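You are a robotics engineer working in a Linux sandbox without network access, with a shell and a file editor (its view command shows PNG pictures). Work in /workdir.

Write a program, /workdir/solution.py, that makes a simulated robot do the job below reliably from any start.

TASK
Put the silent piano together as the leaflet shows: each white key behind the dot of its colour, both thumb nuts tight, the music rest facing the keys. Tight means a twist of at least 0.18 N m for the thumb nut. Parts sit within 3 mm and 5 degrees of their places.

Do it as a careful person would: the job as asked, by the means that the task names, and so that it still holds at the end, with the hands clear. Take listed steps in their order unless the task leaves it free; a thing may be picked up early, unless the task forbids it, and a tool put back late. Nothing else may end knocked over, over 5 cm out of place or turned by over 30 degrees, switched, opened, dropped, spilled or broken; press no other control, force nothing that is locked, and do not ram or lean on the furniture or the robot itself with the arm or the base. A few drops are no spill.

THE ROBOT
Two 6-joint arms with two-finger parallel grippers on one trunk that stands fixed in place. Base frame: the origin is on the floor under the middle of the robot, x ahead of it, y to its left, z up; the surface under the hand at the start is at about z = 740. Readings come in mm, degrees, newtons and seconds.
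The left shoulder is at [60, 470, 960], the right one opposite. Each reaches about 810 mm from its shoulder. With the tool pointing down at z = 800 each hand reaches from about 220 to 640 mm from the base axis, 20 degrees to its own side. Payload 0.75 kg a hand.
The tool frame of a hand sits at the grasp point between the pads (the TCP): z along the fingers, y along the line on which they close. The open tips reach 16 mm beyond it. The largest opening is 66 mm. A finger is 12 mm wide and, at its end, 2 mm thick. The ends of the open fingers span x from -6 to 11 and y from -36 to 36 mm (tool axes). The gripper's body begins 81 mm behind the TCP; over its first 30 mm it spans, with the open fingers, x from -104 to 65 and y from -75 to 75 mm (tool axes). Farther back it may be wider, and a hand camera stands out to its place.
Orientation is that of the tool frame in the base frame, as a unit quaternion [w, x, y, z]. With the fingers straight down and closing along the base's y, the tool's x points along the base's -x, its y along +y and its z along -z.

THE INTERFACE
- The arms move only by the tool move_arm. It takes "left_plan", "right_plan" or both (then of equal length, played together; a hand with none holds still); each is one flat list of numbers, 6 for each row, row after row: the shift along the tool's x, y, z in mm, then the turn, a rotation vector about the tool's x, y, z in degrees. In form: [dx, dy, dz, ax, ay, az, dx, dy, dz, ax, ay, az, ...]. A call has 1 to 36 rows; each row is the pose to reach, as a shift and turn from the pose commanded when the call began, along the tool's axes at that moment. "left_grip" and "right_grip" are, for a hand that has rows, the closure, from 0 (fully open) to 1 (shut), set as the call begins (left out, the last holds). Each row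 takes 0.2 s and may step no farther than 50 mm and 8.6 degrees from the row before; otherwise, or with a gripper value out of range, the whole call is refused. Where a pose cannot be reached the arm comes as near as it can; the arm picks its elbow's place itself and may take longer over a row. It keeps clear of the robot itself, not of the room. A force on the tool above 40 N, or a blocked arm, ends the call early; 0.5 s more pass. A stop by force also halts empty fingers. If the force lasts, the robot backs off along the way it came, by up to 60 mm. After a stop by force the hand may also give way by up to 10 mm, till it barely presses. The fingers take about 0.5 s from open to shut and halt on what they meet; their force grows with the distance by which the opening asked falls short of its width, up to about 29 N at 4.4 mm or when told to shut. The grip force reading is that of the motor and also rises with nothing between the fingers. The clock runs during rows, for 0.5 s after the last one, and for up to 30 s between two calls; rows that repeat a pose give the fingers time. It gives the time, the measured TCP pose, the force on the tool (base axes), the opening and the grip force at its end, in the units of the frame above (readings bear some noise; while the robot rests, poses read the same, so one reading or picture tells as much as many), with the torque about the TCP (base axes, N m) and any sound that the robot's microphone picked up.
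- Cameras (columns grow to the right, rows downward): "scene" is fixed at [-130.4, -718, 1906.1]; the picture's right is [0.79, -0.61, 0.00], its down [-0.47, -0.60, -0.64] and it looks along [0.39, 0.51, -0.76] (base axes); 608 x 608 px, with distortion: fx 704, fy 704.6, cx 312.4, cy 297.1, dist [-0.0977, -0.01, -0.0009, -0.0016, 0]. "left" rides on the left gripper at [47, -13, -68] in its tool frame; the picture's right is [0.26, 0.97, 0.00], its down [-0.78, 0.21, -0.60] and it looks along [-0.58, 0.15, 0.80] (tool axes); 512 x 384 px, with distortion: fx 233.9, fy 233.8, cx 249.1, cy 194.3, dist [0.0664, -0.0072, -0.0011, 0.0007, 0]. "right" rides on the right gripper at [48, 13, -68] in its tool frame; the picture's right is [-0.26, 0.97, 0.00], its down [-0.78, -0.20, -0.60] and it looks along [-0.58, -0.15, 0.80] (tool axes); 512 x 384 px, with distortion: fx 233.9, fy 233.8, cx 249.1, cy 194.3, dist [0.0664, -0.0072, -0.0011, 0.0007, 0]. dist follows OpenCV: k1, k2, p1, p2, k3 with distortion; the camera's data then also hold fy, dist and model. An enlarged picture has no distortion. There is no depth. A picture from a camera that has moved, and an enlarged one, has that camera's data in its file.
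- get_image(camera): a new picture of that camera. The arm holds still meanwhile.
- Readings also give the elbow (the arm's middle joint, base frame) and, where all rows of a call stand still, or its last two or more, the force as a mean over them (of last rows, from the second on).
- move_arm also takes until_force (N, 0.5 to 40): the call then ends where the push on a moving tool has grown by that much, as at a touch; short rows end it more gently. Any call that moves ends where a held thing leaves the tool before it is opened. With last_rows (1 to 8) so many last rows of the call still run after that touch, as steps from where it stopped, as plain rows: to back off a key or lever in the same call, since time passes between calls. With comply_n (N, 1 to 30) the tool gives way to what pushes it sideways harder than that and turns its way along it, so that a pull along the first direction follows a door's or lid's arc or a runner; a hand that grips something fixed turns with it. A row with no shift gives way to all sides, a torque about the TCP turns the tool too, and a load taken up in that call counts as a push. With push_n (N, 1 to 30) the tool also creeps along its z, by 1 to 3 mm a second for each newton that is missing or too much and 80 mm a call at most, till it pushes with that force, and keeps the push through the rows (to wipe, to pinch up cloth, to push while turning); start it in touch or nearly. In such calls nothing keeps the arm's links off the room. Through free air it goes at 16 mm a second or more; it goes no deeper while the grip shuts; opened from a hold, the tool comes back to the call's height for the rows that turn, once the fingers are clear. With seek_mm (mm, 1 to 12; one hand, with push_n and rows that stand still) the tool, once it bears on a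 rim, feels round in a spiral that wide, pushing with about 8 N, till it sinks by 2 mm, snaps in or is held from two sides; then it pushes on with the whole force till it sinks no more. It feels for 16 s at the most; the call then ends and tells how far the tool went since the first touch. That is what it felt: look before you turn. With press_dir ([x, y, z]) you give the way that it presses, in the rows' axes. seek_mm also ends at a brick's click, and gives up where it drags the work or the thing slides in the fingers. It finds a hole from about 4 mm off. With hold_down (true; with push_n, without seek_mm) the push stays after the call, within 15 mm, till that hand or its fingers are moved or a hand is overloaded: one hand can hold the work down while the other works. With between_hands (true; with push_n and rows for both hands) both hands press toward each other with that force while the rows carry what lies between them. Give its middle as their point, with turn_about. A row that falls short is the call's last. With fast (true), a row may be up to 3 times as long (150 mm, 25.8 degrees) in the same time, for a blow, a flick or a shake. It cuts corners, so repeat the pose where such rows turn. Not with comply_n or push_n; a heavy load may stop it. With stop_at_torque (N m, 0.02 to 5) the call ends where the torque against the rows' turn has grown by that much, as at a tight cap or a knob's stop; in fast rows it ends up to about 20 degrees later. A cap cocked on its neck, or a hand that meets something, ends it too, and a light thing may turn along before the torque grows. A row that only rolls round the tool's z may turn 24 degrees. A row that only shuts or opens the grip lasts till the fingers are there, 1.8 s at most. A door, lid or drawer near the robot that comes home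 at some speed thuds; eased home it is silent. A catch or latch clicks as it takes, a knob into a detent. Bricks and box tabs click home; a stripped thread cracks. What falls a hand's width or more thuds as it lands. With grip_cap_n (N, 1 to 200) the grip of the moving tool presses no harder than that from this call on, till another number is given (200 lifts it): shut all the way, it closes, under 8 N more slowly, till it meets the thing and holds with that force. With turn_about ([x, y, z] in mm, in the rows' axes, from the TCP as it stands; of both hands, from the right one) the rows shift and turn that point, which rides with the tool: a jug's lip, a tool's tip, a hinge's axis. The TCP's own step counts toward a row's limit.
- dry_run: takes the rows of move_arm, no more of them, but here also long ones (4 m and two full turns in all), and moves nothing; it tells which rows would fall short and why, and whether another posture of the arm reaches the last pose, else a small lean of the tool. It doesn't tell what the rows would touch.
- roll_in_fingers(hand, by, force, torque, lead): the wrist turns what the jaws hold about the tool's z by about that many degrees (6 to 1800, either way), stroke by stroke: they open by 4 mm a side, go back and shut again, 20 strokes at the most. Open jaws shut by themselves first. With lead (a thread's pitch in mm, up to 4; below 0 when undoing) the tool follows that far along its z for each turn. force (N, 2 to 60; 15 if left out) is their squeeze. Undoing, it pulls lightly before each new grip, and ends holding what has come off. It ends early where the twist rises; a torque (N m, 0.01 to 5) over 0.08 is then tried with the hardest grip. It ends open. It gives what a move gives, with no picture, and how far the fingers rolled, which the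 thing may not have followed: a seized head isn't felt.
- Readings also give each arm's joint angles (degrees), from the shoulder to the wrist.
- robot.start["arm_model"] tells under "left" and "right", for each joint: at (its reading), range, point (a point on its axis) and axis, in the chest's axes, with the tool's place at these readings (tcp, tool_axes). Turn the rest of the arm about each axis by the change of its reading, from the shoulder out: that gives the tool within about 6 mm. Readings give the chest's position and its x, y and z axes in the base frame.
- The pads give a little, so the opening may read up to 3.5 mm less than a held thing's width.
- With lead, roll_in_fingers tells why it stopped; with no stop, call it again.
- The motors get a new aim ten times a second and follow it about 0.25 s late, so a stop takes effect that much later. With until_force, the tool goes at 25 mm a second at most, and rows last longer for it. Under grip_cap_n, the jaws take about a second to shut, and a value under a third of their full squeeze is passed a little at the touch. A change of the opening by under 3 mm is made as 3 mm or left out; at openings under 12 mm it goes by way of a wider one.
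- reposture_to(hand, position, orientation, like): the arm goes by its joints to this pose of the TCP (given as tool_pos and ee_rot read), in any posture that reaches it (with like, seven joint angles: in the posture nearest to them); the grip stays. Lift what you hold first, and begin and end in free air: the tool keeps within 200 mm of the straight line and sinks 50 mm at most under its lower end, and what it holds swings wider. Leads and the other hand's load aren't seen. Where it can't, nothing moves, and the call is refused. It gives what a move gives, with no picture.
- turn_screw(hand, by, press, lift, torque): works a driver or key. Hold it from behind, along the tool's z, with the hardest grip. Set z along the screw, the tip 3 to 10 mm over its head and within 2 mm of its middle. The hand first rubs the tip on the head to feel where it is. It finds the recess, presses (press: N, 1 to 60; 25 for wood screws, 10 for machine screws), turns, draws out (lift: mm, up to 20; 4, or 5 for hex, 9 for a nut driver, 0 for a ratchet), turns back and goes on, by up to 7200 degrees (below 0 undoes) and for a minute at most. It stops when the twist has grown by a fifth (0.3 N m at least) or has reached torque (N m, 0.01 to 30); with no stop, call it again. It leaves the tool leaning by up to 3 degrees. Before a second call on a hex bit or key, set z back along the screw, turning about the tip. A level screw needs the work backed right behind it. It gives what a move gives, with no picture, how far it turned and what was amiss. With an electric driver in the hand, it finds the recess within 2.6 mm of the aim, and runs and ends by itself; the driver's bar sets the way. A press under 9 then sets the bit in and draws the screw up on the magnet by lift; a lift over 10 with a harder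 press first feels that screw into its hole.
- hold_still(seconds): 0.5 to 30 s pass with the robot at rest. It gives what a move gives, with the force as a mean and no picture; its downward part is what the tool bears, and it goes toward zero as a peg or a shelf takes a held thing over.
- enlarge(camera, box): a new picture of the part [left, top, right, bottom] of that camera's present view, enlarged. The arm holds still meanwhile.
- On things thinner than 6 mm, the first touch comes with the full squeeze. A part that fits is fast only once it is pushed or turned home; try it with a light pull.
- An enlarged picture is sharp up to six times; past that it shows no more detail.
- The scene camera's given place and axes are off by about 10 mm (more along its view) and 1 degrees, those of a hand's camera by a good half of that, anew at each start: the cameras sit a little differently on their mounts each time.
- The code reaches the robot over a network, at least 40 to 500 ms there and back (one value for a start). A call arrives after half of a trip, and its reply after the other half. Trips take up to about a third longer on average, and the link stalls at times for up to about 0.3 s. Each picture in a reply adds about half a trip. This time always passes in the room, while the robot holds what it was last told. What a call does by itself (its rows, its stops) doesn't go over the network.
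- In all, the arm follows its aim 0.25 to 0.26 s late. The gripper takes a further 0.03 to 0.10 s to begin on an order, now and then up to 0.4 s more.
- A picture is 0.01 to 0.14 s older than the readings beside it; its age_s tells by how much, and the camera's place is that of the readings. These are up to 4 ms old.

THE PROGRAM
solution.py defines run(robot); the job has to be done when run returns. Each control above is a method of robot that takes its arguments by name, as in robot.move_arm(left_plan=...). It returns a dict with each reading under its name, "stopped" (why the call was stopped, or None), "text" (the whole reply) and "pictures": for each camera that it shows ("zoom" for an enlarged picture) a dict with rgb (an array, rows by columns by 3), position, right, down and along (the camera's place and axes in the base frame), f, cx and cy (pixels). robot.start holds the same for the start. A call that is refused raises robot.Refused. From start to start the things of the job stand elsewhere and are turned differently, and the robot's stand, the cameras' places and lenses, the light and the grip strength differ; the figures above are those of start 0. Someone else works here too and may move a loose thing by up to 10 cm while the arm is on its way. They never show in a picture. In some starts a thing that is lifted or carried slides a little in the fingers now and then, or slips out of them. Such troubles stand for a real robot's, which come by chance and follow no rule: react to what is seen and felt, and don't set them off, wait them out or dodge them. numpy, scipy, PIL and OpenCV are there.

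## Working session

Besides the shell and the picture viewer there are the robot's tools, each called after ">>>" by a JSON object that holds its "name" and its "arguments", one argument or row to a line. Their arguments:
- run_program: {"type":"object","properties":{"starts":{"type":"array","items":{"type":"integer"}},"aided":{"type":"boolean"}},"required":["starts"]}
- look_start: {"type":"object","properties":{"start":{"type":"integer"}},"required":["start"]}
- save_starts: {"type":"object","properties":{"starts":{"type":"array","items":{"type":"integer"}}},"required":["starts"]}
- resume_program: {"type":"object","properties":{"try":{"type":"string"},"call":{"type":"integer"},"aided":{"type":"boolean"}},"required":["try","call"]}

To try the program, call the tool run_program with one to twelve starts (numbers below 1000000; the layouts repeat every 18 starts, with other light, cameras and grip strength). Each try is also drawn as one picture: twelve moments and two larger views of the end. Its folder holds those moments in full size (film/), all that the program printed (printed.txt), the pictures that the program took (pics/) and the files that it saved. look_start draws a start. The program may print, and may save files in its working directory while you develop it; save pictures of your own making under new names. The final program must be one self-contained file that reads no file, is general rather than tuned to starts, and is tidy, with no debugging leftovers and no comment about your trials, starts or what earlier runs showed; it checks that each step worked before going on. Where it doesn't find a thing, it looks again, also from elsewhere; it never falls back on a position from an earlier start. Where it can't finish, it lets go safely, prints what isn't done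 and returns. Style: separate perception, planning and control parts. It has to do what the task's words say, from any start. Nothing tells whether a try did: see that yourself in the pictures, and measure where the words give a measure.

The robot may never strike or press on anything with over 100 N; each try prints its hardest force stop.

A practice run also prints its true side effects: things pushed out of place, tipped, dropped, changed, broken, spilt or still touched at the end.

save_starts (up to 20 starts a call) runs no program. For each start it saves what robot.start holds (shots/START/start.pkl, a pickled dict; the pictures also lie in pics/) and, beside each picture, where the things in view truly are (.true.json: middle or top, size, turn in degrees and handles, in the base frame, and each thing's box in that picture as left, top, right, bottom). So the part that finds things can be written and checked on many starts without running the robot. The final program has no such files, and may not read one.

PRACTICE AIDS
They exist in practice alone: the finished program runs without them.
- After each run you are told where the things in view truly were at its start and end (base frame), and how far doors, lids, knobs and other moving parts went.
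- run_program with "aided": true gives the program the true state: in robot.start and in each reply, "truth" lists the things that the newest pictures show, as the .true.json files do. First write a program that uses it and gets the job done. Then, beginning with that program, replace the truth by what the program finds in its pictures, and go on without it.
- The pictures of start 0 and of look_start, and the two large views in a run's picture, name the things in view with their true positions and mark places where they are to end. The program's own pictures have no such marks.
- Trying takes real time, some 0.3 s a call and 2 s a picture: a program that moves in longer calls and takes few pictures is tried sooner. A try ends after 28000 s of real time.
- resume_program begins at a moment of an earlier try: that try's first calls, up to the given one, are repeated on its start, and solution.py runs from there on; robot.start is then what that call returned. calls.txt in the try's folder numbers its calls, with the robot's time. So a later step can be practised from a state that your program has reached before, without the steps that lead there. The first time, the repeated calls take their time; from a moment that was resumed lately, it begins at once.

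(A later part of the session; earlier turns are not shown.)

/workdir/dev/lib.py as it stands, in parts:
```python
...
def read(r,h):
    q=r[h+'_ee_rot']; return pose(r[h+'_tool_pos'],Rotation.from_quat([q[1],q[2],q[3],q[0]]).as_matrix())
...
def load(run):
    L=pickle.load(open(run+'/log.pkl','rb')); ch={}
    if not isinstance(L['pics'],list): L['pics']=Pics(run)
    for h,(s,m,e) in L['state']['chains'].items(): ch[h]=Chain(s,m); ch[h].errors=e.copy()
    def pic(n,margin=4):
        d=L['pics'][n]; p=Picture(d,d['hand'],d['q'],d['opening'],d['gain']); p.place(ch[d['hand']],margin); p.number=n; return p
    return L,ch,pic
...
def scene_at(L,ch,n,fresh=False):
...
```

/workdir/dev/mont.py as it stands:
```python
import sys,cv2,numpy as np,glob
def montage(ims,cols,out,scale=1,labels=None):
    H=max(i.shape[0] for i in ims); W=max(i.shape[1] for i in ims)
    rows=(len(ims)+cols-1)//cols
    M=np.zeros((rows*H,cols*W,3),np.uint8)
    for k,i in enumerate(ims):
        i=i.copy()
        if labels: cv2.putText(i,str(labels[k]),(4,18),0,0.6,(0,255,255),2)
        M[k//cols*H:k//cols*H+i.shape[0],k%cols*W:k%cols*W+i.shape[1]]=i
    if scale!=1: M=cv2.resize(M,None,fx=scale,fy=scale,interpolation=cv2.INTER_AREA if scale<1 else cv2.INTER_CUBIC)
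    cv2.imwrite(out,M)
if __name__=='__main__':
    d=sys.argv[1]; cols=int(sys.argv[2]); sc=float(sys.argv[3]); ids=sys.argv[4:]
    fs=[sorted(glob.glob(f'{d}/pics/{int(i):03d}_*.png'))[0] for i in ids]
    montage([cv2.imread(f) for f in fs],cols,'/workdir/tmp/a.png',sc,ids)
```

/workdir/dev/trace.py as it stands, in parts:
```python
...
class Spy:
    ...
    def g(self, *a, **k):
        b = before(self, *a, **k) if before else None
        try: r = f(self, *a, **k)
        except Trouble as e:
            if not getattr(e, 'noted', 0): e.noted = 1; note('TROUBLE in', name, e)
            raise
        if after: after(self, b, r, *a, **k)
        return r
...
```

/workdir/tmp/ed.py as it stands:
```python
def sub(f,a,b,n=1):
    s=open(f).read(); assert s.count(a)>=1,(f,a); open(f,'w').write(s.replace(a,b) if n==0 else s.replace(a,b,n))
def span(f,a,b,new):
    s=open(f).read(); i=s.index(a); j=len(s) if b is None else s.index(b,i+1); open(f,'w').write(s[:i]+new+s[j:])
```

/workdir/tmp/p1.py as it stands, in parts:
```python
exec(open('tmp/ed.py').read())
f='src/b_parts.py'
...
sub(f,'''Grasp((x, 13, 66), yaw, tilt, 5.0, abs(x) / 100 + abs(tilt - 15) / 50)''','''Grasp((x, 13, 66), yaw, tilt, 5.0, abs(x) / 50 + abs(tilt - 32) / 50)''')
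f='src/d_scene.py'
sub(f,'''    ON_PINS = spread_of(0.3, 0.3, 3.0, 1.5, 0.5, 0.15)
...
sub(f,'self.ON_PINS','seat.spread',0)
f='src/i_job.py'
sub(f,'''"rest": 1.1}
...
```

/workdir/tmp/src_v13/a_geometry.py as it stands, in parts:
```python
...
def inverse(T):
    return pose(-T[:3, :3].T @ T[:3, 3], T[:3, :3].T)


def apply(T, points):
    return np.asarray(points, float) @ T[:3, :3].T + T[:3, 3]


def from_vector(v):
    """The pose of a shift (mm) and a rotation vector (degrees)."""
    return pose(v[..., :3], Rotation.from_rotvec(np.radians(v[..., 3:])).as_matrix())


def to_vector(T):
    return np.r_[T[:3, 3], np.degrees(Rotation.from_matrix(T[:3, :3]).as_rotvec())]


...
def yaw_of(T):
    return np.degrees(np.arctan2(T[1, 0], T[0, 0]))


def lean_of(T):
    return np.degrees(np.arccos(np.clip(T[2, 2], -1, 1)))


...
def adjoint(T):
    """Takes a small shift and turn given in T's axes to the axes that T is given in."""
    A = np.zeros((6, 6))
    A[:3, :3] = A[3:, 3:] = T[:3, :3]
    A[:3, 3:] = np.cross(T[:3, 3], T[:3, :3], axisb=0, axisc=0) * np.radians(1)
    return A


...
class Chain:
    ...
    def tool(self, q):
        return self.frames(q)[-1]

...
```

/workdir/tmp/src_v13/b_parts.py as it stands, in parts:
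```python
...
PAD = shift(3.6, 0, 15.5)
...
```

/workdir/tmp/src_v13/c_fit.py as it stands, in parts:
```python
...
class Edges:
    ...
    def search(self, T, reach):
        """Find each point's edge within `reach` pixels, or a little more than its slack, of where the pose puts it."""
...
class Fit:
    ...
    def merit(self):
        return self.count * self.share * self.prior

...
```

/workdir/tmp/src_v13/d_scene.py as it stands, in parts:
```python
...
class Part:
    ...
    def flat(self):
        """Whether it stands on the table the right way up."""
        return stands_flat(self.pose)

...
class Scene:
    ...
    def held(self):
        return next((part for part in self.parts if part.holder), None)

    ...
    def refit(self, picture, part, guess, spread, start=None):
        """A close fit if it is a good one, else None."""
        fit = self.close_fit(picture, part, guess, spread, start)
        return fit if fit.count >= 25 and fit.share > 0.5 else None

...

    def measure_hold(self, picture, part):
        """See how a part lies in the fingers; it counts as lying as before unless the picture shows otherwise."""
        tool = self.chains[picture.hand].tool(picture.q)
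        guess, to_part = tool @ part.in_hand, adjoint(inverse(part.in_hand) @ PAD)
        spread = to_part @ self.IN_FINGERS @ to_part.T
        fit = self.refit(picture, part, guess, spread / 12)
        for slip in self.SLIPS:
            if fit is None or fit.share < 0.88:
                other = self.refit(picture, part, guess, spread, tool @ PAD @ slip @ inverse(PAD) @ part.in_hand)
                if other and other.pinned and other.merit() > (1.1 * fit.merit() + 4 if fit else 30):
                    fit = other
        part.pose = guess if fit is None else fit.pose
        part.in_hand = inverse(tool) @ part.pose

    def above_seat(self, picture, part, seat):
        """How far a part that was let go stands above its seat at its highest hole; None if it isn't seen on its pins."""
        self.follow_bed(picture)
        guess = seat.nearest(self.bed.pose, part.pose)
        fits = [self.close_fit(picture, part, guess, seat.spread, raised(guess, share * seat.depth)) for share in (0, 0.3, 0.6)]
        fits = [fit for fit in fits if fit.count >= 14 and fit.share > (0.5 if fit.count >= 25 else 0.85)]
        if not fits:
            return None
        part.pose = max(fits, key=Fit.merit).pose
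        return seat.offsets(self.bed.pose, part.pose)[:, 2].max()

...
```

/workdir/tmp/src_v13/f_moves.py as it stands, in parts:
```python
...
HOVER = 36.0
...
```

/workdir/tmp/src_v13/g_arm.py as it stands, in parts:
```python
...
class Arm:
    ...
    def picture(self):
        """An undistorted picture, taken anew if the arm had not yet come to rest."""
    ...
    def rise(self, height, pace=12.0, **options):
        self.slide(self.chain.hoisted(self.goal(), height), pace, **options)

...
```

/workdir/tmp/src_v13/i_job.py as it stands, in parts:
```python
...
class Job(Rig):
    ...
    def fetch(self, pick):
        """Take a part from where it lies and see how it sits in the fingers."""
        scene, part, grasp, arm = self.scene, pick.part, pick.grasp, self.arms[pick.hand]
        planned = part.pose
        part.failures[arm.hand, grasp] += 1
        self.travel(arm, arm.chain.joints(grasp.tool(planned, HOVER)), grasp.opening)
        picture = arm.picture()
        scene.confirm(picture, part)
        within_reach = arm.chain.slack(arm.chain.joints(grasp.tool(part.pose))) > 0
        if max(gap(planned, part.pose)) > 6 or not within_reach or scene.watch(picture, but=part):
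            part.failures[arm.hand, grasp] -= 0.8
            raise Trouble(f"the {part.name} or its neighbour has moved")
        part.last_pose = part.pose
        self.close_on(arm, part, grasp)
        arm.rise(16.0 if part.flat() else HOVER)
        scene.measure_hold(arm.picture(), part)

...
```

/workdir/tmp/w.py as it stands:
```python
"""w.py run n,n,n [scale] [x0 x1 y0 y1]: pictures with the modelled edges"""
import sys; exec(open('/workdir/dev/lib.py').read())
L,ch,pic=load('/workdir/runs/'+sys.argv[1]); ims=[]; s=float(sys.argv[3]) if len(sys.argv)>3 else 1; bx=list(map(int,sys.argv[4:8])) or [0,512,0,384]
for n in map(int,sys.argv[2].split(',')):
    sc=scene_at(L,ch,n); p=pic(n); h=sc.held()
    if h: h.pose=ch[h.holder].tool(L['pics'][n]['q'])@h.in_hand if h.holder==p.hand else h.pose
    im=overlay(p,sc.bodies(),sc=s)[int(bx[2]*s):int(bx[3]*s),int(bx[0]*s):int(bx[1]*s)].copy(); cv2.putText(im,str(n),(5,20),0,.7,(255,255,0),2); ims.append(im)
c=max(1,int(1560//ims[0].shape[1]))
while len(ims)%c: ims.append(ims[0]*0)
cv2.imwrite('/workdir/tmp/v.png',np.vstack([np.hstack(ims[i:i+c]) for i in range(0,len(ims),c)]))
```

```bash
cd /workdir && cat src/g_arm.py src/h_job.py
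```

```text
# ======================================================================
# Control: the arms
# ======================================================================

class Arm:
    """One arm, steered joint by joint so that its sag and friction are made up for."""

    WIDEST, BLOCKED = 66.0, 4.5
    WHOLE_PICTURE = [0.0, 0.0, 512.0, 384.0]
    LEAST_STEP = np.array([0.05, 0.06, 0.08, 0.15, 0.15, 0.15])
    RUN_UP = np.array([0.6, 0.0, 0.0, 0.8, 0.0, 1.0])

    def __init__(self, robot, hand):
        self.robot, self.hand = robot, hand
        start = robot.start
        shoulder = np.array(start["chest position"]) + start["arm_model"][hand]["point"][1]
        self.side = np.sign(shoulder[1])
        self.signs = np.array([-self.side, 1, 1, -self.side, 1, -self.side])
        self.nominal = Chain(shoulder)
        self.read(start)
        lens = start["pictures"][hand]
        camera = pose(lens["position"], orthonormal(np.array([lens["right"], lens["down"], lens["along"]]).T))
        self.chain = Chain(shoulder, inverse(self.nominal.tool(self.q)) @ camera)
        self.aim, self.wanted, self.since, self.direction = None, self.q, self.q, np.zeros(6)
        self.learned, self.give, self.table_colours = np.zeros((2, 6)), np.zeros(6), []

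    def read(self, reply):
        """Take the joint angles from a reply, sharpened by the finer reading of the tool's pose."""
        w, x, y, z = reply[f"{self.hand}_ee_rot"]
        tool = pose(reply[f"{self.hand}_tool_pos"], Rotation.from_quat([x, y, z, w]).as_matrix())
        q = self.signs * np.delete(reply[f"{self.hand}_joint angles"], 2)
        weights = 1 / np.array([0.12, 0.12, 0.12, 0.06, 0.06, 0.06])
        slopes = np.vstack([self.nominal.jacobian(q, tool) * weights[:, None], np.eye(6) / 0.035])
        misses = np.r_[to_vector(inverse(self.nominal.tool(q)) @ tool) * weights, np.zeros(6)]
        self.q = q + np.linalg.lstsq(slopes, misses, rcond=None)[0]
        self.opening = float(reply[f"{self.hand}_grip_width"])
        self.moment = np.array(reply[f"{self.hand}_moment"], float)

    def order(self, control, **arguments):
        """Give the robot an order that moves this arm, and read its reply."""
        try:
            reply = control(**arguments)
        except self.robot.Refused as refusal:
            self.aim = None
            raise Trouble(f"the {self.hand} arm refused a move ({refusal})") from refusal
        self.read(reply)
        return reply

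    def tool(self):
        return self.chain.tool(self.q)

    def picture(self):
        """An undistorted picture, taken anew if the arm had not yet come to rest."""
        data = self.robot.enlarge(camera=self.hand, box=self.WHOLE_PICTURE)["pictures"]["zoom"]
        if np.linalg.norm(apply(self.nominal.tool(self.q), self.chain.mount[:3, 3]) - data["position"]) > 3:
            self.read(self.robot.hold_still(seconds=0.5))
            data = self.robot.enlarge(camera=self.hand, box=self.WHOLE_PICTURE)["pictures"]["zoom"]
        colour = table_colour(data["rgb"])
        if colour is not None and len(self.table_colours) < 8:
            self.table_colours.append(colour)
        gain = COLOURS[TABLE] / np.median(self.table_colours or [COLOURS[TABLE]], axis=0)
        picture = Picture(data, self.hand, self.q, self.opening, gain)
        picture.place(self.chain, 4)
        return picture

    def anchor(self):
        """Command the pose that the arm stands in, so that later rows count from a known pose."""
        aim = self.nominal.tool(self.q - self.lag(self.q, np.zeros(6)))
        x, y, z, w = Rotation.from_matrix(aim[:3, :3]).as_quat()
        self.order(self.robot.reposture_to, hand=self.hand, position=aim[:3, 3].tolist(), orientation=[w, x, y, z],
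                   like=np.insert(self.signs * self.q, 2, 0).tolist())
        self.aim, self.wanted, self.since, self.direction = aim, self.q, self.q, np.zeros(6)

    def lag(self, q, direction):
        """How far each joint stands beyond its command after moving that way (0: at rest)."""
        torque = self.nominal.gravity(q)
        sag = 0.2 * np.array([0, 1, 0, 0, 0, 0]) + torque * (0, 0.125, 0.17, 1.3, 1.3, 0)
        friction = np.array([0.12, 0.15, 0.35, 0.15, 0.22, 0.25]) + np.abs(torque) * (0, 0.085, 0, 0, 0, 0)
        learned = ((1 + direction) * self.learned[0] + (1 - direction) * self.learned[1]) / 2
        return sag - direction * friction + learned - self.give

    def play(self, aims, **options):
        """Send commanded poses as rows, in as many calls as they need."""
        rows, most_turn = [], 25.0 if options.get("fast") else 8.3
        for aim in aims:
            last = rows[-1] if rows else self.aim
            distance, angle = gap(last, aim)
            count = int(max(distance / 48, angle / most_turn)) + 1
            rows += [between(last, aim, k / count) for k in range(1, count + 1)]
        while rows:
            count = 1
            while count < min(len(rows), 36) and gap(self.aim, rows[count])[1] < 178 - most_turn:
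                count += 1
            plan = [float(value) for row in rows[:count] for value in to_vector(inverse(self.aim) @ row)]
            reply = self.order(self.robot.move_arm, **{f"{self.hand}_plan": plan}, **options)
            self.aim, rows = rows[count - 1], rows[count:]
            if reply["stopped"]:
                self.aim = None
                raise Stopped(f"the {self.hand} arm was {reply['stopped']}")
            if "out of reach" in reply["text"]:
                self.aim = None
                if rows:
                    raise Trouble(f"the {self.hand} arm fell short")

    def in_reach(self, postures):
        if np.isnan(postures).any():
            raise Trouble(f"the {self.hand} arm can't reach that far")
        return postures

    def aims(self, postures):
        """What to command so that the joints pass through these postures."""
        aims = []
        for q in postures:
            moved = np.abs(q - self.since) > self.LEAST_STEP
            self.direction = np.where(moved, np.sign(q - self.since), self.direction)
            self.since, self.wanted = np.where(moved, q, self.since), q
            aims.append(self.nominal.tool(q - self.lag(q, self.direction)))
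        return aims

    def paced(self, way, pace):
        """Postures along a way at up to `pace` mm a row, closer together toward its end."""
        tools = [self.nominal.tool(q) for q in self.in_reach(way)]
        lengths = [max(distance, 4.5 * angle * pace / 30, 1e-6) for distance, angle in map(gap, tools, tools[1:])]
        marks = np.r_[0, np.cumsum(lengths)]
        stations, stride = [marks[-1]], min(pace, 2.0)
        while stations[0] > 1.3 * stride:
            stations.insert(0, stations[0] - stride)
            stride = min(pace, 2.2 * stride)
        return np.stack([np.interp(stations, marks, angles) for angles in way.T], axis=1)

    def follow(self, way, pace=30.0, **options):
        if self.aim is None:
            self.anchor()
        self.play(self.aims(self.paced(np.vstack([self.wanted, way]), pace)), **options)

    def goal(self):
        """The pose that the tool was last sent to."""
        return self.chain.tool(self.q if self.aim is None else self.wanted)

    def slide(self, T, pace=12.0, **options):
        """Move the tool straight to a pose."""
        self.follow(straight(self.chain, self.goal(), T), pace, **options)

    def rise(self, height, pace=12.0, **options):
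        self.slide(self.chain.hoisted(self.goal(), height), pace, **options)

    def sweep(self, tools, **options):
        """Move the tool through poses, one a row."""
        if self.aim is None:
            self.anchor()
        self.play(self.aims(self.in_reach(self.chain.joints(np.stack(tools)))), **options)

    def ease(self, T, height=12.0, up=UP):
        """Come down to a pose with every joint sliding one way, which makes its friction repeatable."""
        if self.aim is None:
            self.anchor()
        top, goal, below = (self.chain.joints(pose(z * up) @ T) for z in (height, 0, -height))
        onward = np.where(below >= goal, 1, -1)
        start = top - onward * np.maximum(self.RUN_UP - onward * (goal - top), 0) * (self.RUN_UP > 0)
        postures = np.vstack([self.paced(np.stack([self.wanted, start]), 12.0), self.paced(np.stack([start, goal]), 3.5)])
        self.play(self.aims(postures))
        if (self.tool() - T)[:3, 3] @ up < self.BLOCKED:
            miss = np.clip(self.q - goal, -0.6, 0.6) * np.array([self.direction > 0, self.direction < 0])
            self.learned = np.clip(self.learned + 0.3 * miss, -0.9, 0.9)

    def haul(self, T):
        """Move toward a pose against a heavy load. What the joints give under it is added to the commands that follow."""
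        self.slide(T, 8.0)
        self.give = self.give + (self.wanted - self.q) * (1, 1, 1, 1, 1, 0)
        self.wanted = self.since = self.q

    def relax(self):
        """Stop pulling at a load, and stay where the tool has got to."""
        self.give = np.zeros(6)
        self.anchor()

    def rub(self, centre, radius=2.0):
        """Take the tool once round a small level circle about a pose."""
        self.sweep([shift(radius * np.cos(a), radius * np.sin(a)) @ centre for a in np.linspace(0, 2 * np.pi, 11)] + [centre])

    def closure(self, opening):
        return {f"{self.hand}_grip": float(np.clip(1 - opening / self.WIDEST, 0, 1))}

    def grip(self, opening, **options):
        if self.aim is None:
            self.anchor()
        self.play([self.aim], **self.closure(opening), **options)


# ======================================================================
# Control: moving about and looking over the table
# ======================================================================

class Rig:
    """Both arms and the scene they work in."""

    CELLS = grid(np.arange(220.0, 821, 30), np.arange(-720.0, 721, 30), [TABLE_Z])

    def __init__(self, robot):
        self.arms = {hand: Arm(robot, hand) for hand in HANDS}
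        self.scene = Scene({hand: arm.chain for hand, arm in self.arms.items()})
        self.views = {hand: Views(arm.chain, arm.side) for hand, arm in self.arms.items()}
        self.lenses, self.survey_pictures = {}, []
        self.sought = self.unseen = self.used = None

    def travel(self, arm, goal, opening=None):
        """Go to a posture by a free way, with the other arm out of the way."""
        for other in self.arms.values():
            if other is not arm:
                self.park(other)
        self.go(arm, goal, opening)

    def go(self, arm, goal, opening=None):
        load = self.scene.held()
        load = load if load and load.holder == arm.hand else None
        wary, plain = Relief(self.scene, reserved=self.scene.berths()), Relief(self.scene)
        choices = [(wary, 55.0), (wary, 28.0)] * bool(load) + [(wary, None), (plain, None)]
        ways = (route(arm.chain, relief, arm.q, arm.in_reach(goal), max(arm.opening, opening or 0), load, margin)
                for relief, margin in choices)
        way = next((way for way in ways if way is not None), None)
        if way is None:
            raise Trouble(f"no free way for the {arm.hand} arm")
        arm.follow(way, 22.0 if load else 36.0, **(arm.closure(opening) if opening else {}))
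        if load:
            load.pose = arm.tool() @ load.in_hand

    def park(self, arm):
        place = np.array([300.0, arm.side * 470.0, 960.0])
        if np.linalg.norm(arm.tool()[:3, 3] - place) > 60:
            goal = arm.chain.joints(pointing(place, 180))
            self.go(arm, np.r_[goal[:5], np.clip(arm.q[5], -150, 150)])

    def look_from(self, arm, posture):
        self.travel(arm, posture, Arm.WIDEST)
        picture = self.lenses[arm.hand] = arm.picture()
        if self.scene.table is None:
            self.scene.study(picture)
            self.survey_pictures.append(picture.table_only())
        else:
            self.scene.review(picture)
        return picture

    def best_view(self, points, interest, used):
        """The free arm and the unused posture that would show the most of interest."""
        held = self.scene.held()
        worth = {hand: views.worth(self.lenses[hand], points, interest, self.arms[hand].q) * ~used[hand]
                 for hand, views in self.views.items() if not (held and held.holder == hand)}
        hand = max(worth, key=lambda hand: worth[hand].max())
        best = worth[hand].argmax()
        used[hand] |= self.views[hand].travel(self.views[hand].postures[best]) < 25
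        return self.arms[hand], self.views[hand].postures[best]

    def no_views(self):
        return {hand: np.zeros(len(views.postures), bool) for hand, views in self.views.items()}

    def views_of(self, shape, T, count):
        """Pictures of a shape at T from one place after another."""
        points, used = apply(T, underside(shape)), self.no_views()
        for _ in range(count):
            arm, posture = self.best_view(points, np.ones(len(points)), used)
            self.travel(arm, posture, Arm.WIDEST)
            yield arm.picture()

    def survey(self):
        """Calibrate both arms on the bed, then look around until every part is found."""
        scene = self.scene
        for arm in self.arms.values():
            arm.grip(Arm.WIDEST)
            self.lenses[arm.hand] = arm.picture()
        interest = np.exp(-((self.CELLS[:, 0] - 450) / 220) ** 2 - (self.CELLS[:, 1] / 200) ** 2)
        for arm in self.arms.values():
            views = self.views[arm.hand]
            used = np.zeros(len(views.postures), bool)
            for _ in range(12):
                sightings = sum(hand == arm.hand and landmark == scene.bed.landmark
                                for hand, _, landmark, *_ in scene.calibration.sightings)
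                if scene.bed.pose is None:
                    sight = views.sight(self.lenses[arm.hand], self.CELLS, 520)
                    best = (sight @ interest).argmax()
                    interest[sight[best]] *= 0.5
                elif sightings < 2 or scene.calibration.doubt(arm.hand) > 0.6:
                    best = self.telling_view(arm, used, sightings)
                else:
                    break
                used[best] = True
                self.look_from(arm, views.postures[best])
        if scene.bed.pose is None:
            raise Trouble("the key bed is not to be seen")
        self.search(least=4, most=26)
        scene.table = TableMap(self.survey_pictures, scene)

    def telling_view(self, arm, used, sightings):
        """The view of the bed that would tell the most about an arm's errors."""
        scene, views, bed = self.scene, self.views[arm.hand], self.scene.bed
        shown = views.sight(self.lenses[arm.hand], apply(bed.pose, bed.template.points), 460).mean(1) * ~used
        choices = np.nonzero(shown >= min(0.55, 0.9 * shown.max()) if sightings else shown == shown.max())[0]
        noise = 2 * scene.calibration.MODEL_ERROR
        gains = [np.linalg.slogdet(noise + scene.calibration.spread(arm.hand, q, bed.pose, bed.landmark))[1]
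                 for q in views.postures[choices]]
        return choices[np.argmax(gains + 2 * shown[choices] - views.travel(arm.q)[choices] / 300)]

    def search(self, least=0, most=16):
        """Look at the table from new places, the likeliest first, until no part is missing."""
        scene = self.scene
        if set(scene.missing()) != self.sought:
            self.unseen, self.used = np.ones(len(self.CELLS)), self.no_views()
        for count in range(most):
            if count >= least and not scene.missing():
                break
            points = scene.next_hint() if count < 3 or count % 2 else None
            if points is None:
                points, interest = self.CELLS, self.unseen * scene.likelihood(self.CELLS)
            else:
                interest = np.ones(len(points))
            self.unseen *= scene.still_open(self.look_from(*self.best_view(points, interest, self.used)), self.CELLS)
        self.sought = set(scene.missing())
```

```bash
cd /workdir && grep -n "hold pic 110" -B8 -A42 runs/021_start79/notes.txt | cut -c1-190; python3 - <<'EOF'
exec(open('/workdir/dev/lib.py').read())
L,ch,pic=load('/workdir/runs/021_start79')
d=L['pics'][110]
print([t for t in d['truth'] if 'black' in str(t)][:2])
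EOF
```

```text
351-[346 683] SET DOWN black key [ 537. -280.]
352-[350 700]   grip 19.4 -> 19.4
353-[352 702]   confirm black key pic 108 [-0.99  0.2  -0.32 -0.    0.02 -0.03] 156/0.99
354-[352 702] FETCH black key right 0,-52,12/38 yaw90 cost 2.6 at [ 536.66 -279.83] 
355-[354 706]   confirm black key pic 109 [ 0.07 -0.07  0.33 -0.   -0.01  0.08] 66/0.65 64/0.65 73/0.66 66/0.65 22/0.15 22/0.75 57/0.53 56/0.44 3/0.03 29/0.19
356-[355 709]   ease [-2.2   0.94  0.33  0.26  0.28  0.01] dq [ 0.03 -0.17  0.43  0.27  0.13 -0.11] [-1  1 -1  1 -1 -1]
357-[356 711]   ease [-1.11  0.52 -0.35 -0.01  0.23  0.23] dq [ 0.07  0.04 -0.01 -0.16  0.21  0.08] [-1  1 -1  1 -1 -1]
358-[357 712]   grip 0.0 -> 11.6
359:[359 714]   hold pic 110 [-0.92  2.97 -4.26 -0.58 -0.05  0.45] 45/0.71 45/0.74 45/0.74 45/0.74 41/0.46 45/0.74 54/0.95
360-[359 714] INSERT black key [23.5 20.  23.5] lift 6.5 q [  58.   63.   46.  -41.   56. -105.]
361-[362 728]   hold pic 111 [-0. -0. -0.  0. -0. -0.] 7/0.15 29/0.15 29/0.15 33/0.59 0/0.00 37/0.79 29/0.15 6/0.15 33/0.61
362-[362 728]   bed pic 111 [-0.17 -0.18  0.12  0.    0.04  0.03] 555/0.83
363-[362 728]   offsets [-2.52 -1.58 35.2  -2.92 -1.58 35.39]
364-[363 732]   ease [ 0.86 -0.32  0.44 -0.02 -0.12 -0.12] dq [-0.04  0.07 -0.17 -0.11  0.11  0.05] [ 1  1  1 -1 -1  1]
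365-[364 734]   ease [ 1.01  0.69  0.88  0.11 -0.25  0.03] dq [-0.01  0.11 -0.29 -0.18 -0.03  0.05] [ 1  1  1 -1 -1  1]
366-[365 737]   ease [-0.57  0.49 -0.56  0.3   0.    0.33] dq [-0.01 -0.3   0.73 -0.04 -0.76  0.16] [ 1  1  1 -1 -1  1]
367-[366 740]   ease [ 0.33 -1.62 -1.99 -0.4   0.02 -0.29] dq [-0.02  0.27 -0.17 -0.17  0.39  0.11] [ 1  1  1 -1 -1  1]
368-[367 740]   hold pic 112 [ 0. -0.  0. -0.  0.  0.] 35/0.46 35/0.46 34/0.59 37/0.69 34/0.59 36/0.59 34/0.59 30/0.15 32/0.44
369-[367 740]   bed pic 112 [ 0.01  0.02  0.15 -0.02  0.03  0.1 ] 656/0.78
370-[367 740]   offsets [ 2.25 -0.02 19.75  2.75 -0.02 19.72]
371-[368 745]   ease [ 0.04  0.79 -0.17  0.23  0.05  0.43] dq [-0.06 -0.16  0.34  0.15 -0.6  -0.23] [ 1  1  1 -1 -1  1]
372-[369 747]   ease [-0.99 -1.18 -2.28 -0.49  0.18 -0.27] dq [ 0.08  0.28 -0.2  -0.02  0.56  0.03] [ 1  1  1 -1 -1  1]
373-[370 750]   ease [-0.91 -0.15 -2.06 -0.36  0.2  -0.02] dq [ 0.08  0.32 -0.33  0.13  0.39 -0.22] [ 1  1  1 -1 -1  1]
374-[371 750]   hold pic 113 [ 0. -0. -0.  0. -0. -0.] 32/0.44 32/0.59 31/0.59 32/0.51 32/0.53 29/0.44 32/0.51 28/0.15 29/0.44
375-[371 750]   bed pic 113 [ 0.42 -0.06 -0.01 -0.01  0.03 -0.13] 664/0.76
376-[371 750]   offsets [-0.6  -0.78 20.54 -0.73 -0.78 20.27]
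377-[371 750]   LOWER
378-[373 753]   hold pic 114 [ 0.23 -0.84 -1.51 -0.8   0.03 -0.06] 39/0.80 39/0.81 31/0.15 40/0.82 40/0.82 32/0.43 39/0.81 39/0.81 32/0.43
379-[373 753]   bed pic 114 [-0.32 -0.1  -0.03  0.02 -0.03  0.1 ] 719/0.81
380-[373 753]   offsets [-2.58 -0.11 13.9  -2.79 -0.11 13.43]
381-[374 755]   lowered [-2.67  0.18 12.79 -2.85  0.18 12.56]
382-[375 757]   grip 19.4 -> 19.4
383-[377 758]   bed pic 115 [-0.24  0.33 -0.25  0.04 -0.16 -0.06] 556/0.84
384-[377 758]   above_seat pic 115 None [-2.36 -0.11 12.97 -2.61 -0.11 12.69] 0/0.00 18/0.24 18/0.24
385-[380 768]   bed pic 116 [-0.12 -0.2   0.4  -0.03 -0.29 -0.05] 1132/0.97
386-[380 768]   above_seat pic 116 None [-2.07  0.1  12.46 -2.39  0.1  12.23] 26/0.26 27/0.32 24/0.15
387-[382 771]   bed pic 117 [ 0.2   0.33  0.1  -0.02  0.01  0.03] 990/0.96
388-[382 771]   above_seat pic 117 None [-2.27 -0.26 12.38 -2.55 -0.26 12.17] 24/0.21 23/0.15 23/0.15
389-[382 771] TROUBLE in insert the black key isn't on its pins
390-[382 771] RECOVER
391-[382 771] FETCH black key left 0,-62,17/33 yaw90 rescue[0. 0. 1.] cost 0.1 at [558.68  32.33] 
392-[384 774]   confirm black key pic 118 [-24.54   0.38 -11.32  -0.21  -0.78  -0.24] 49/0.31 54/0.77 37/0.41 56/0.93 66/0.15 35/0.85 36/0.15 35/0.15 0/0.00 25/0.15 24/0.15
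393-[384 774] TROUBLE in fetch the black key or its neighbour has moved
394-[384 774] RECOVER
395-[385 777] CHECK ON PINS black key left
396-[387 779]   bed pic 119 [-0.05 -0.52 -0.15  0.03  0.06 -0.18] 755/0.80
397-[387 779]   above_seat pic 119 None [-0.13  0.52  1.49 -0.33  0.52  0.96] 3/0.03 2/0.02 2/0.02
398-[389 782]   bed pic 120 [ 0.4   0.12 -0.27 -0.07 -0.03  0.13] 1101/0.90
399-[389 782]   above_seat pic 120 None [-0.47  0.38  1.79 -0.5   0.38  1.35] 1/0.03 2/0.07 2/0.07
400-[391 785]   bed pic 121 [-0.13  0.32  0.38  0.11  0.07 -0.01] 913/0.88
401-[391 785]   above_seat pic 121 None [-0.37  0.11  1.37 -0.41  0.11  0.79] 28/0.27 24/0.27 26/0.33
[{'name': 'black key', 'centre': [562.0, 125.0, 777.0], 'size': [12.0, 196.0, 26.0], 'yaw': -87.0, 'tilt': 0, 'foot_top_z': [764.0, 790.0]}, {'name': 'black key', 'centre': [564.0, 97.0, 777.0], 'size': [12.0, 196.0, 26.0], 'yaw': -87.0, 'tilt': 0, 'foot_top_z': [764.0, 790.0]}]
```

```bash
cd /workdir && cat > tmp/m2.py <<'EOF'
exec(open('/workdir/dev/lib.py').read())
for run,ns in (('021_start79',range(108,124)),('021_start97',range(113,122))):
    L,ch,pic=load('/workdir/runs/'+run)
    for n in ns:
        d=L['pics'][n]; sc=scene_at(L,ch,n); h=sc.held(); 
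        tr=[t for t in d['truth'] if t['name']=='black key']
        if h is None: 
            print(run,n,[ (t['centre'],t['yaw'],t['tilt']) for t in tr if t['tilt'] or t['centre'][2] not in (777,753)]); continue
        T=ch[h.holder].tool(d['q'])@h.in_hand; c=apply(T,h.shape.middle)
        t=min(tr,key=lambda t:np.linalg.norm(np.array(t['centre'])-c),default=None)
        print(run,n,'est',c.round(1),round(yaw_of(T),1),round(lean_of(T),1),'truth',None if t is None else (t['centre'],t['yaw'],t['tilt']))
EOF
python3 tmp/m2.py; python3 tmp/w.py 021_start79 109,110,111 1.0
```

```text
021_start79 108 []
021_start79 109 []
021_start79 110 est [ 537.9 -266.5  769.5] 0.1 0.6 truth ([531.0, -268.0, 769.0], 0.0, 0)
021_start79 111 est [570.   32.7 811.8] -86.6 0.5 truth ([561.0, 30.0, 807.0], -87.0, 6)
021_start79 112 est [571.9  28.1 796.4] -87.2 0.1 truth ([564.0, 25.0, 797.0], -88.0, 2)
021_start79 113 est [571.   30.5 797.2] -86.8 0.2 truth ([563.0, 28.0, 798.0], -87.0, 2)
021_start79 114 est [572.1  33.1 792.2] -86.6 0.7 truth ([564.0, 30.0, 795.0], -87.0, 0)
021_start79 115 [([564.0, 35.0, 793.0], -85.0, 22)]
021_start79 116 [([564.0, 35.0, 793.0], -85.0, 22)]
021_start79 117 [([564.0, 35.0, 793.0], -85.0, 22)]
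021_start79 118 [([564.0, 35.0, 793.0], -85.0, 22)]
021_start79 119 [([564.0, 35.0, 793.0], -85.0, 22)]
021_start79 120 [([564.0, 35.0, 793.0], -85.0, 22)]
021_start79 121 [([564.0, 35.0, 793.0], -85.0, 22)]
021_start79 122 [([564.0, 35.0, 793.0], -85.0, 22)]
021_start79 123 [([564.0, 35.0, 793.0], -85.0, 22)]
021_start97 113 []
021_start97 114 []
021_start97 115 est [ 600.  -257.1  767.7] -119.7 0.1 truth ([594.0, -259.0, 768.0], -120.0, 0)
021_start97 116 est [568.7  35.1 814.9] -86.2 0.4 truth ([561.0, 32.0, 819.0], -87.0, 1)
021_start97 117 est [571.8  31.1 797.9] -86.6 0.1 truth ([564.0, 28.0, 803.0], -87.0, 1)
021_start97 118 est [572.2  31.9 789.9] -86.8 0.3 truth ([564.0, 29.0, 795.0], -87.0, 1)
021_start97 119 [([564.0, 35.0, 793.0], -85.0, 25)]
021_start97 120 [([564.0, 35.0, 793.0], -85.0, 25)]
021_start97 121 [([564.0, 35.0, 793.0], -85.0, 25)]
```

View /workdir/tmp/v.png

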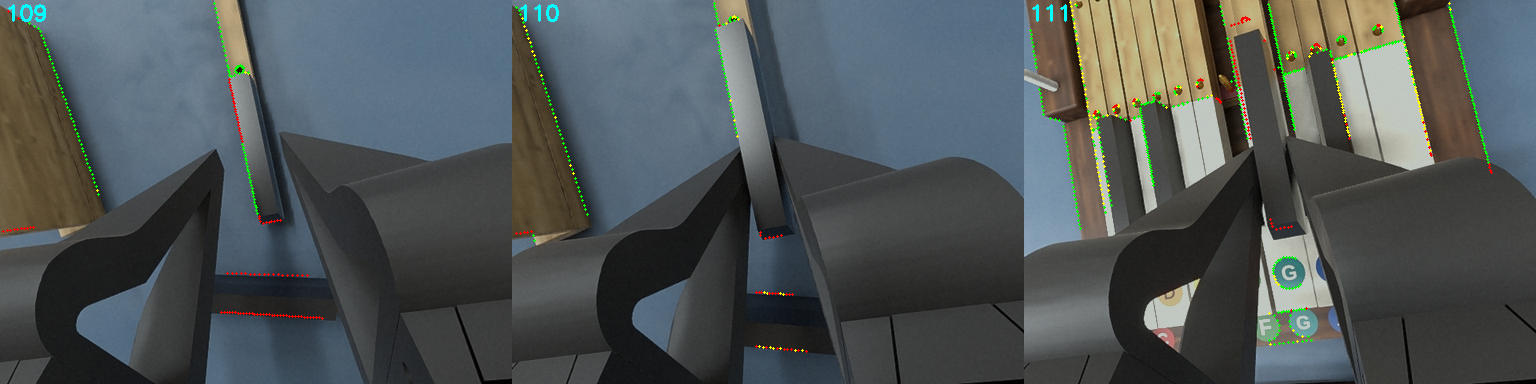

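```bash
cd /workdir && sed -n '/^class Fit/,$p' src/c_fit.py; cat > tmp/m3.py <<'EOF'
exec(open('/workdir/dev/lib.py').read())
import re
NAME={'black':'black key','rail':'rail','rest':'rest','white':'key'}
for run in sorted(glob.glob('/workdir/runs/021_*')):
    L,ch,pic=load(run); prev=None
    for line in open(run+'/notes.txt'):
        if 'FETCH' in line or 'handed' in line: first=True; g=line.split('FETCH')[-1][:45]
        m=re.search(r'hold pic (\d+) \[([^\]]*)\](.*)',line)
        if not m: continue
        n=int(m[1]); v=np.array(m[2].split(),float); f=first; first=False
        if np.abs(v[:3]).max()<2.2 and np.abs(v[3:]).max()<2.5: continue
        d=L['pics'][n]; sc=scene_at(L,ch,n); h=sc.held()
        if h is None or h.kind=='nut': continue
        def err(n,after):
            d=L['pics'][n]; sc=scene_at(L,ch,n); p=sc.parts[idx]
            T=(ch[p.holder].tool(d['q'])@p.in_hand) if p.holder else p.pose
            if T is None: return None
            if after: T=T@from_vector(v)
            c=apply(T,p.shape.middle); tr=[t for t in d['truth'] if NAME[p.kind] in t['name'] and 'centre' in t]
            t=min(tr,key=lambda t:np.linalg.norm(np.array(t['centre'])-c),default=None)
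            return None if t is None else np.r_[c-t['centre'],lean_of(T)-t['tilt']].round(1)
        idx=sc.parts.index(h)
        print(run[-2:],n,'FIRST' if f else '',g.strip(),v.round(1),'|prev',err(n-1,0),'before',err(n,0),'after',err(n,1),m[3][:70])
EOF
python3 tmp/m3.py 2>&1 | cut -c1-270
```

```text
class Fit:
    """A shape moved from a guess onto its edges in a picture, as far as `spread` lets it."""

    def __init__(self, picture, shape, guess, spread, others, start=None, reaches=(5.0, 3.0, 1.5)):
        self.pose, self.spread = guess if start is None else start, spread
        self.share, self.count, self.pinned, self.prior = 0.0, 0, False, 1.0
        stiffness = np.linalg.inv(spread)
        for reach in reaches:
            self.edges = Edges(picture, shape, self.pose, others)
            if len(self.edges.ids) < 10:
                return
            self.edges.search(self.pose, reach)
            slack = self.edges.slack[self.edges.found]
            for width in np.geomspace(reach / 2, max(reach / 5, 0.5), 5):
                misses, slopes = self.edges.misses(self.pose)
                weights = 0.5 / slack ** 2 / (1 + (misses / np.maximum(width, slack / 2)) ** 2) ** 1.5
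                self.information, self.gradient = slopes.T @ (slopes * weights[:, None]), slopes.T @ (weights * misses)
                self.spread = np.linalg.inv(self.information + stiffness)
                step = -self.spread @ (self.gradient + stiffness @ to_vector(inverse(guess) @ self.pose))
                self.pose = self.pose @ from_vector(step)
                self.gradient = self.gradient + self.information @ step
        on_edge = np.zeros(len(self.edges.ids), bool)
        on_edge[self.edges.found] = np.abs(misses) < slack
        groups = [on_edge[np.abs(self.edges.across[:, axis]) > 0.5] for axis in np.argsort(np.abs(self.pose[2, :3]))[:2]]
        self.count, self.pinned = int(on_edge.sum()), min(group.sum() for group in groups) >= 5
        self.share = min([on_edge.mean()] + [group.mean() + 0.15 for group in groups if len(group) >= 8])

    def merit(self):
        return self.count * self.share * self.prior

    def credit(self):
        """The merit for choosing among different ways of lying, which show different numbers of edges."""
        return self.merit() * self.share ** 2


def dot_colour(picture, T):
    """Which dot a white key at about this pose carries; None if its head doesn't show."""
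    pixels = picture.pixels_of(apply(T, grid(np.arange(-10.0, 11), DOT_Y + np.arange(-8.0, 9), [KEY_HEIGHT])))
    if not picture.shows(pixels).all():
        return None
    tones = tone(picture.smooth[picture.cells(pixels)])
    hues = tones[:, :2] - np.median(tones[tones[:, 2] >= np.percentile(tones[:, 2], 85), :2], axis=0)
    hues = hues[(np.linalg.norm(hues, axis=1) > 0.09) & (np.linalg.norm(tones - tone(COLOURS[TABLE]), axis=1) > 0.1)]
    if len(hues) < 60:
        return None
    votes = np.bincount((unit(hues) @ unit(tone(COLOURS[DOT:])[:, :2]).T).argmax(1), minlength=8)
    return int(votes.argmax()) if votes.max() > 0.5 * len(hues) else None
59 19  green key right 0,28,10/22 yaw90 cost 0.3 at [ 0.3  0.4 -2.7  0.5 -0.   0.6] |prev [ 7.4  2.8 -0.3  0.4] before [ 5.6  2.6  3.9 -1.9] after [ 6.   2.1  1.1 -1.5]  105/0.83 116/0.93
59 109 FIRST black key right 0,38,12/38 yaw90 cost 0.6 at [ 1.6 -2.   4.1 -0.7  0.4  0.7] |prev [ 8.4  3.4 -0.8  0.2] before [ 7.7  3.5 -1.3 -0.6] after [ 5.3  3.2  2.6 -0.1]  116/0.76 116/0.76 115/0.76 119/0.91
61 120  black key right 0,-52,12/38 yaw90 cost 2.7 a [ 1.9 -1.7  2.9  1.4 -1.7 -0.4] |prev [4.5 1.5 0.3 0.4] before [ 3.9  2.  -0.2  0.1] after [2.  0.2 3.  2.3]  38/0.49 57/0.57 55/0.61 59/0.69 47/0.15 55/0.61 57/0.69 50/0.15 57/0.
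61 124  black key right 0,-52,12/38 yaw90 cost 2.7 a [-1.   1.8  4.2  4.1  0.1  0.9] |prev [ 2.5  0.1 -5.5 -5.6] before [ 2.9 -0.2 -5.2 -4.8] after [ 3.7  1.  -0.1 -1. ]  19/0.39 47/0.90
63 135  key rail right 0,0,5/22 yaw0 cost 0.3 at [40 [ 3.2 -0.1  0.4 -0.  -0.5 -0.1] |prev [-3.3  2.6 -0.1 -0.8] before [-2.7  2.5  0.5 -0.8] after [-2.8  5.5  0.8 -0.2]  94/0.15 100/0.58 102/0.71 93/0.22 99/0.58 93/0.22 102/0.65 95/0.31 94
75 78  pink key right 0,-100,10/-25 yaw-90 cost 4.7 [ 0.   0.4  4.6  2.6  0.  -0. ] |prev [-2.2 -4.  -0.2  0.1] before [-2.5 -3.2 -4.2 -2.5] after [-2.5 -3.2 -0.1 -0.4]  104/0.96
76 58  yellow key right 0,-20,10/22 yaw90 cost 1.2 [-0.1  0.3  0.6  2.8  0.  -0.1] |prev [-4.7  2.3 -0.2  0.4] before [-4.4  2.4 -1.  -2.8] after [-4.5  2.5 -1.  -0.3]  115/0.96
77 42  red key left 0,-52,10/22 yaw90 cost 1.9 at [ [-0.4  0.6  3.4  3.6  0.2  0.4] |prev [ 4.8  1.3  0.4 -0.9] before [ 4.9  1.6 -2.8 -3.4] after [ 5.1  1.8 -0.2 -0.4]  83/0.76 86/0.83 107/0.99
77 43  red key left 0,-52,10/22 yaw90 cost 1.9 at [ [ 0.5  0.9  3.1  3.6  0.  -0.4] |prev [ 4.9  1.6 -2.8 -3.4] before [ 5.2  2.2 -3.8 -3.8] after [ 5.6  1.8 -1.4 -0.6]  100/0.96
77 142  key rail right 0,0,5/22 yaw0 cost 0.2 at [31 [ 3.7  0.3 -1.   0.1 -0.4 -0.3] |prev [ 4.5  0.5 -0.8  0.2] before [ 5.9  4.  -0.4 -0.5] after [ 5.8  7.7 -1.5 -0.8]  61/0.32 65/0.40 66/0.23 62/0.23 65/0.40 63/0.32 64/0.57 19/0.17 61/0.
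77 144  key rail right 0,0,5/22 yaw0 cost 0.2 at [31 [-2.9 -0.1  1.8  0.1  0.7  0.5] |prev [ 6.   7.8 -1.5 -0.8] before [ 5.7  6.9 -1.5 -0.9] after [ 5.7  4.2  0.3 -0.2]  27/0.40 60/0.40 61/0.40 57/0.32 61/0.48 62/0.57 60/0.29 57/0.32 59/0.
79 110 FIRST black key right 0,-52,12/38 yaw90 cost 2.6 a [-0.9  3.  -4.3 -0.6 -0.   0.4] |prev [ 6.7  2.2 -0.3  0. ] before [6.9 1.5 0.5 0.6] after [ 5.9  4.7 -3.9  0.3]  45/0.71 45/0.74 45/0.74 45/0.74 41/0.46 45/0.74 54/0.95
79 137 FIRST black key right 0,-52,12/38 yaw90 cost 2.6 a [-0.9  2.7 -3.7 -0.3 -0.   0.5] |prev [7.4 1.8 0.2 0.1] before [ 7.1  2.6 -0.5 -0.3] after [ 6.   5.4 -4.2 -0.5]  48/0.82 46/0.80 46/0.80 46/0.80 37/0.46 46/0.76 52/0.93
80 117  black key right 0,38,12/30 yaw90 cost 0.5 at [-0.   0.  -3.   0.1  0.  -0.2] |prev [-0.9 -0.1 -0.8  0.3] before [0.  0.  2.2 0.2] after [-0.  -0.  -0.8  0.3]  122/0.96
81 134  key rail right 0,0,5/22 yaw180 cost 0.2 at [ [-3.2 -0.   0.3 -0.   0.2  0. ] |prev [-2.9  2.2 -0.4  0.4] before [-2.9  2.  -0.2  0.2] after [-3.1  5.1  0.   0.2]  90/0.46 91/0.46 87/0.46 89/0.46 87/0.53 91/0.46 87/0.61 90/0.53 39/0.
97 59  red key left 0,-20,10/22 yaw90 cost 1.0 at [ [ 0.2  0.5  0.8  2.9  0.  -0. ] |prev [ 4.4  1.5 -0.  -0. ] before [ 3.6  1.6 -1.2 -3. ] after [ 3.8  1.4 -1.  -0.3]  111/0.98
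97 84  black key right 0,-36,12/38 yaw90 cost 2.6 a [ 0.  -0.9 -6.4 -5.9 -0.1 -0.3] |prev [ 6.2  1.9 -0.4  0.4] before [ 6.4  2.3  4.3 -6.7] after [ 6.8  2.3 -3.5 -1.4]  18/0.33 50/0.94
97 86  black key right 0,-36,12/38 yaw90 cost 2.6 a [ 0.5 -3.   2.7 -1.2  0.2  0. ] |prev [ 7.   1.9 -1.  -1.7] before [ 7.4  2.3 -2.4 -0.7] after [4.8 1.6 0.1 0. ]  40/0.82 40/0.82 40/0.82 45/0.96
97 115 FIRST black key right 0,-52,12/38 yaw90 cost 2.6 a [-0.9  2.7 -3.6 -0.5  0.3  0.7] |prev [5.5 2.7 0.3 0. ] before [ 6.   1.9 -0.3  0.1] after [ 8.9  1.3 -4.1  0.7]  46/0.68 58/0.78 64/0.96
97 144 FIRST black key right 0,-52,12/38 yaw90 cost 2.7 a [-0.8  2.9 -4.  -0.5  0.1  0.5] |prev [6.7 1.2 0.5 0. ] before [7.1 2.2 1.3 0.1] after [ 6.2  5.2 -2.9  0.6]  58/0.78 58/0.78 66/0.97
97 145  black key right 0,-52,12/38 yaw90 cost 2.7 a [ 0.9 -3.7 -0.3 -0.9  0.2 -0.6] |prev [7.1 2.2 1.3 0.1] before [ 7.8  3.2  1.5 -2.6] after [ 4.4  1.9  0.9 -2.3]  34/0.31 41/0.71 28/0.15 40/0.68 28/0.15 42/0.78 41/0.71 29/0.15 37/0.
97 153  key rail left 20,0,6/38 yaw180 cost 1.1 at [ [-1.   0.1  2.4  0.6  2.4  0.3] |prev [ 4.4  2.3 -0.6 -0.9] before [ 4.   2.5 -0.5 -0.6] after [4.1 2.  1.8 1.8]  32/0.82 33/0.85 85/0.85 33/0.85 27/0.15 33/0.82 33/0.85 49/0.78 9/0.2
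97 154  key rail left 20,0,6/38 yaw180 cost 1.1 at [ [ 0.6  0.1 -3.  -0.2 -0.6 -0.4] |prev [ 4.   2.5 -0.5 -0.6] before [ 4.2  2.   3.6 -0.9] after [ 4.1  2.5  0.6 -0.3]  88/0.75 93/0.79 94/0.79 96/0.80 94/0.79 93/0.79 93/0.79 52/0.54 93/0.
```

```bash
cd /workdir && python3 - <<'EOF'
exec(open('tmp/ed.py').read())
span('src/d_scene.py','    def measure_hold(self, picture, part):','    def above_seat(','''    def measure_hold(self, picture, part, fair_share=0.88):
        """See how a part lies in the fingers; it counts as lying as before unless the picture shows otherwise.

        Slips are tried while the fit has less than `fair_share`. They go downward, so a level one has to show plainly.
        """
        tool = self.chains[picture.hand].tool(picture.q)
        pad = inverse(part.in_hand) @ PAD
        guess, to_part = tool @ part.in_hand, adjoint(pad)
        spread = to_part @ self.IN_FINGERS @ to_part.T
        fit = self.refit(picture, part, guess, spread / 12)
        for slip in self.SLIPS:
            if fit is None or fit.share < fair_share:
                other = self.refit(picture, part, guess, spread, tool @ PAD @ slip @ inverse(pad))
                if other and other.pinned and other.merit() > (1.1 * fit.merit() + 4 if fit else 30) \\
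                        and (other.share > 0.85 or np.linalg.norm(((other.pose - guess) @ pad)[:2, 3]) < 2):
                    fit = other
        part.pose = guess if fit is None else fit.pose
        part.in_hand = inverse(tool) @ part.pose

''')
sub('src/i_job.py','''        arm.rise(16.0 if part.flat() else HOVER)
        scene.measure_hold(arm.picture(), part)''','''        arm.rise(16.0 if part.flat() else HOVER)
        scene.measure_hold(arm.picture(), part, fair_share=0.6)''')
EOF
sed -n '/def measure_hold/,/def above_seat/p' src/d_scene.py | tail -8; cat tmp/ed.py
cat > tmp/m4.py <<'EOF'
exec(open('/workdir/dev/lib.py').read())
import re
for run in sorted(glob.glob('/workdir/runs/021_*'))[int(sys.argv[1])::2]:
    L,ch,pic=load(run)
    for line in open(run+'/notes.txt'):
        if 'FETCH' in line: first=True; g=line.split('FETCH')[-1][:40]
        m=re.search(r'hold pic (\d+) \[([^\]]*)\](.*)',line)
        if not m: continue
        n=int(m[1]); v=np.array(m[2].split(),float); f=first; first=False
        if len(m[3].split())<2: continue
        sc=scene_at(L,ch,n); h=sc.held()
        if h is None: continue
        b=h.in_hand; sc.measure_hold(pic(n),h,*([0.6] if f else [])); w=to_vector(inverse(b)@h.in_hand)
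        if np.abs(w-v).max()>1: print(run[-2:],n,'FIRST' if f else '',g.strip(),v.round(1),'->',w.round(1),m[3][:50],flush=True)
EOF
(python3 tmp/m4.py 0 > tmp/m4a.txt 2>&1 &  python3 tmp/m4.py 1 > tmp/m4b.txt 2>&1; wait); cat tmp/m4a.txt tmp/m4b.txt | cut -c1-220
```

```text
                other = self.refit(picture, part, guess, spread, tool @ PAD @ slip @ inverse(pad))
                if other and other.pinned and other.merit() > (1.1 * fit.merit() + 4 if fit else 30) \
                        and (other.share > 0.85 or np.linalg.norm(((other.pose - guess) @ pad)[:2, 3]) < 2):
                    fit = other
        part.pose = guess if fit is None else fit.pose
        part.in_hand = inverse(tool) @ part.pose

    def above_seat(self, picture, part, seat):
def sub(f,a,b,n=1):
    s=open(f).read(); assert s.count(a)>=1,(f,a); open(f,'w').write(s.replace(a,b) if n==0 else s.replace(a,b,n))
def span(f,a,b,new):
    s=open(f).read(); i=s.index(a); j=len(s) if b is None else s.index(b,i+1); open(f,'w').write(s[:i]+new+s[j:])
59 109 FIRST black key right 0,38,12/38 yaw90 cost 0 [ 1.6 -2.   4.1 -0.7  0.4  0.7] -> [ 0.5  0.3 -1.   1.1  0.1  0.2]  116/0.76 116/0.76 115/0.76 119/0.91
79 101 FIRST black key right 0,-36,12/38 yaw90 cost [-0.4  1.2 -1.2  0.4  0.1  0.4] -> [-0.1  0.4  0.3  0.5  0.1  0.3]  67/0.87 71/0.95 71/0.95 72/0.95 72/0.95 59/0.43 7
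79 110 FIRST black key right 0,-52,12/38 yaw90 cost [-0.9  3.  -4.3 -0.6 -0.   0.4] -> [ 0.  -0.1 -0.2  0.   0.1  0.1]  45/0.71 45/0.74 45/0.74 45/0.74 41/0.46 45/0.74 5
79 137 FIRST black key right 0,-52,12/38 yaw90 cost [-0.9  2.7 -3.7 -0.3 -0.   0.5] -> [ 0.  -0.   0.   0.3  0.1  0.1]  48/0.82 46/0.80 46/0.80 46/0.80 37/0.46 46/0.76 5
81 134  key rail right 0,0,5/22 yaw180 cost 0.2 [-3.2 -0.   0.3 -0.   0.2  0. ] -> [-0.2 -0.   0.3  0.   0.1  0. ]  90/0.46 91/0.46 87/0.46 89/0.46 87/0.53 91/0.46 8
61 120  black key right 0,-52,12/38 yaw90 cost [ 1.9 -1.7  2.9  1.4 -1.7 -0.4] -> [ 0. -0. -0. -0. -0.  0.]  38/0.49 57/0.57 55/0.61 59/0.69 47/0.15 55/0.61 5
63 135  key rail right 0,0,5/22 yaw0 cost 0.3 a [ 3.2 -0.1  0.4 -0.  -0.5 -0.1] -> [ 0. -0.  0.  0.  0.  0.]  94/0.15 100/0.58 102/0.71 93/0.22 99/0.58 93/0.22
77 142  key rail right 0,0,5/22 yaw0 cost 0.2 a [ 3.7  0.3 -1.   0.1 -0.4 -0.3] -> [ 0. -0. -0. -0.  0.  0.]  61/0.32 65/0.40 66/0.23 62/0.23 65/0.40 63/0.32 6
77 144  key rail right 0,0,5/22 yaw0 cost 0.2 a [-2.9 -0.1  1.8  0.1  0.7  0.5] -> [-0. -0. -0. -0. -0.  0.]  27/0.40 60/0.40 61/0.40 57/0.32 61/0.48 62/0.57 6
97 83 FIRST black key right 0,-36,12/38 yaw90 cost [-0.3  1.  -1.1  0.6  0.5  0.4] -> [-0.   0.3  0.3  0.8  0.1  0.3]  76/0.80 82/0.96
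97 115 FIRST black key right 0,-52,12/38 yaw90 cost [-0.9  2.7 -3.6 -0.5  0.3  0.7] -> [ 0.1  0.2 -0.1 -0.   0.1  0.1]  46/0.68 58/0.78 64/0.96
97 144 FIRST black key right 0,-52,12/38 yaw90 cost [-0.8  2.9 -4.  -0.5  0.1  0.5] -> [ 0.   0.2 -0.   0.1  0.1  0.1]  58/0.78 58/0.78 66/0.97
97 145  black key right 0,-52,12/38 yaw90 cost [ 0.9 -3.7 -0.3 -0.9  0.2 -0.6] -> [ 0.  0.  0. -0.  0.  0.]  34/0.31 41/0.71 28/0.15 40/0.68 28/0.15 42/0.78 4
```

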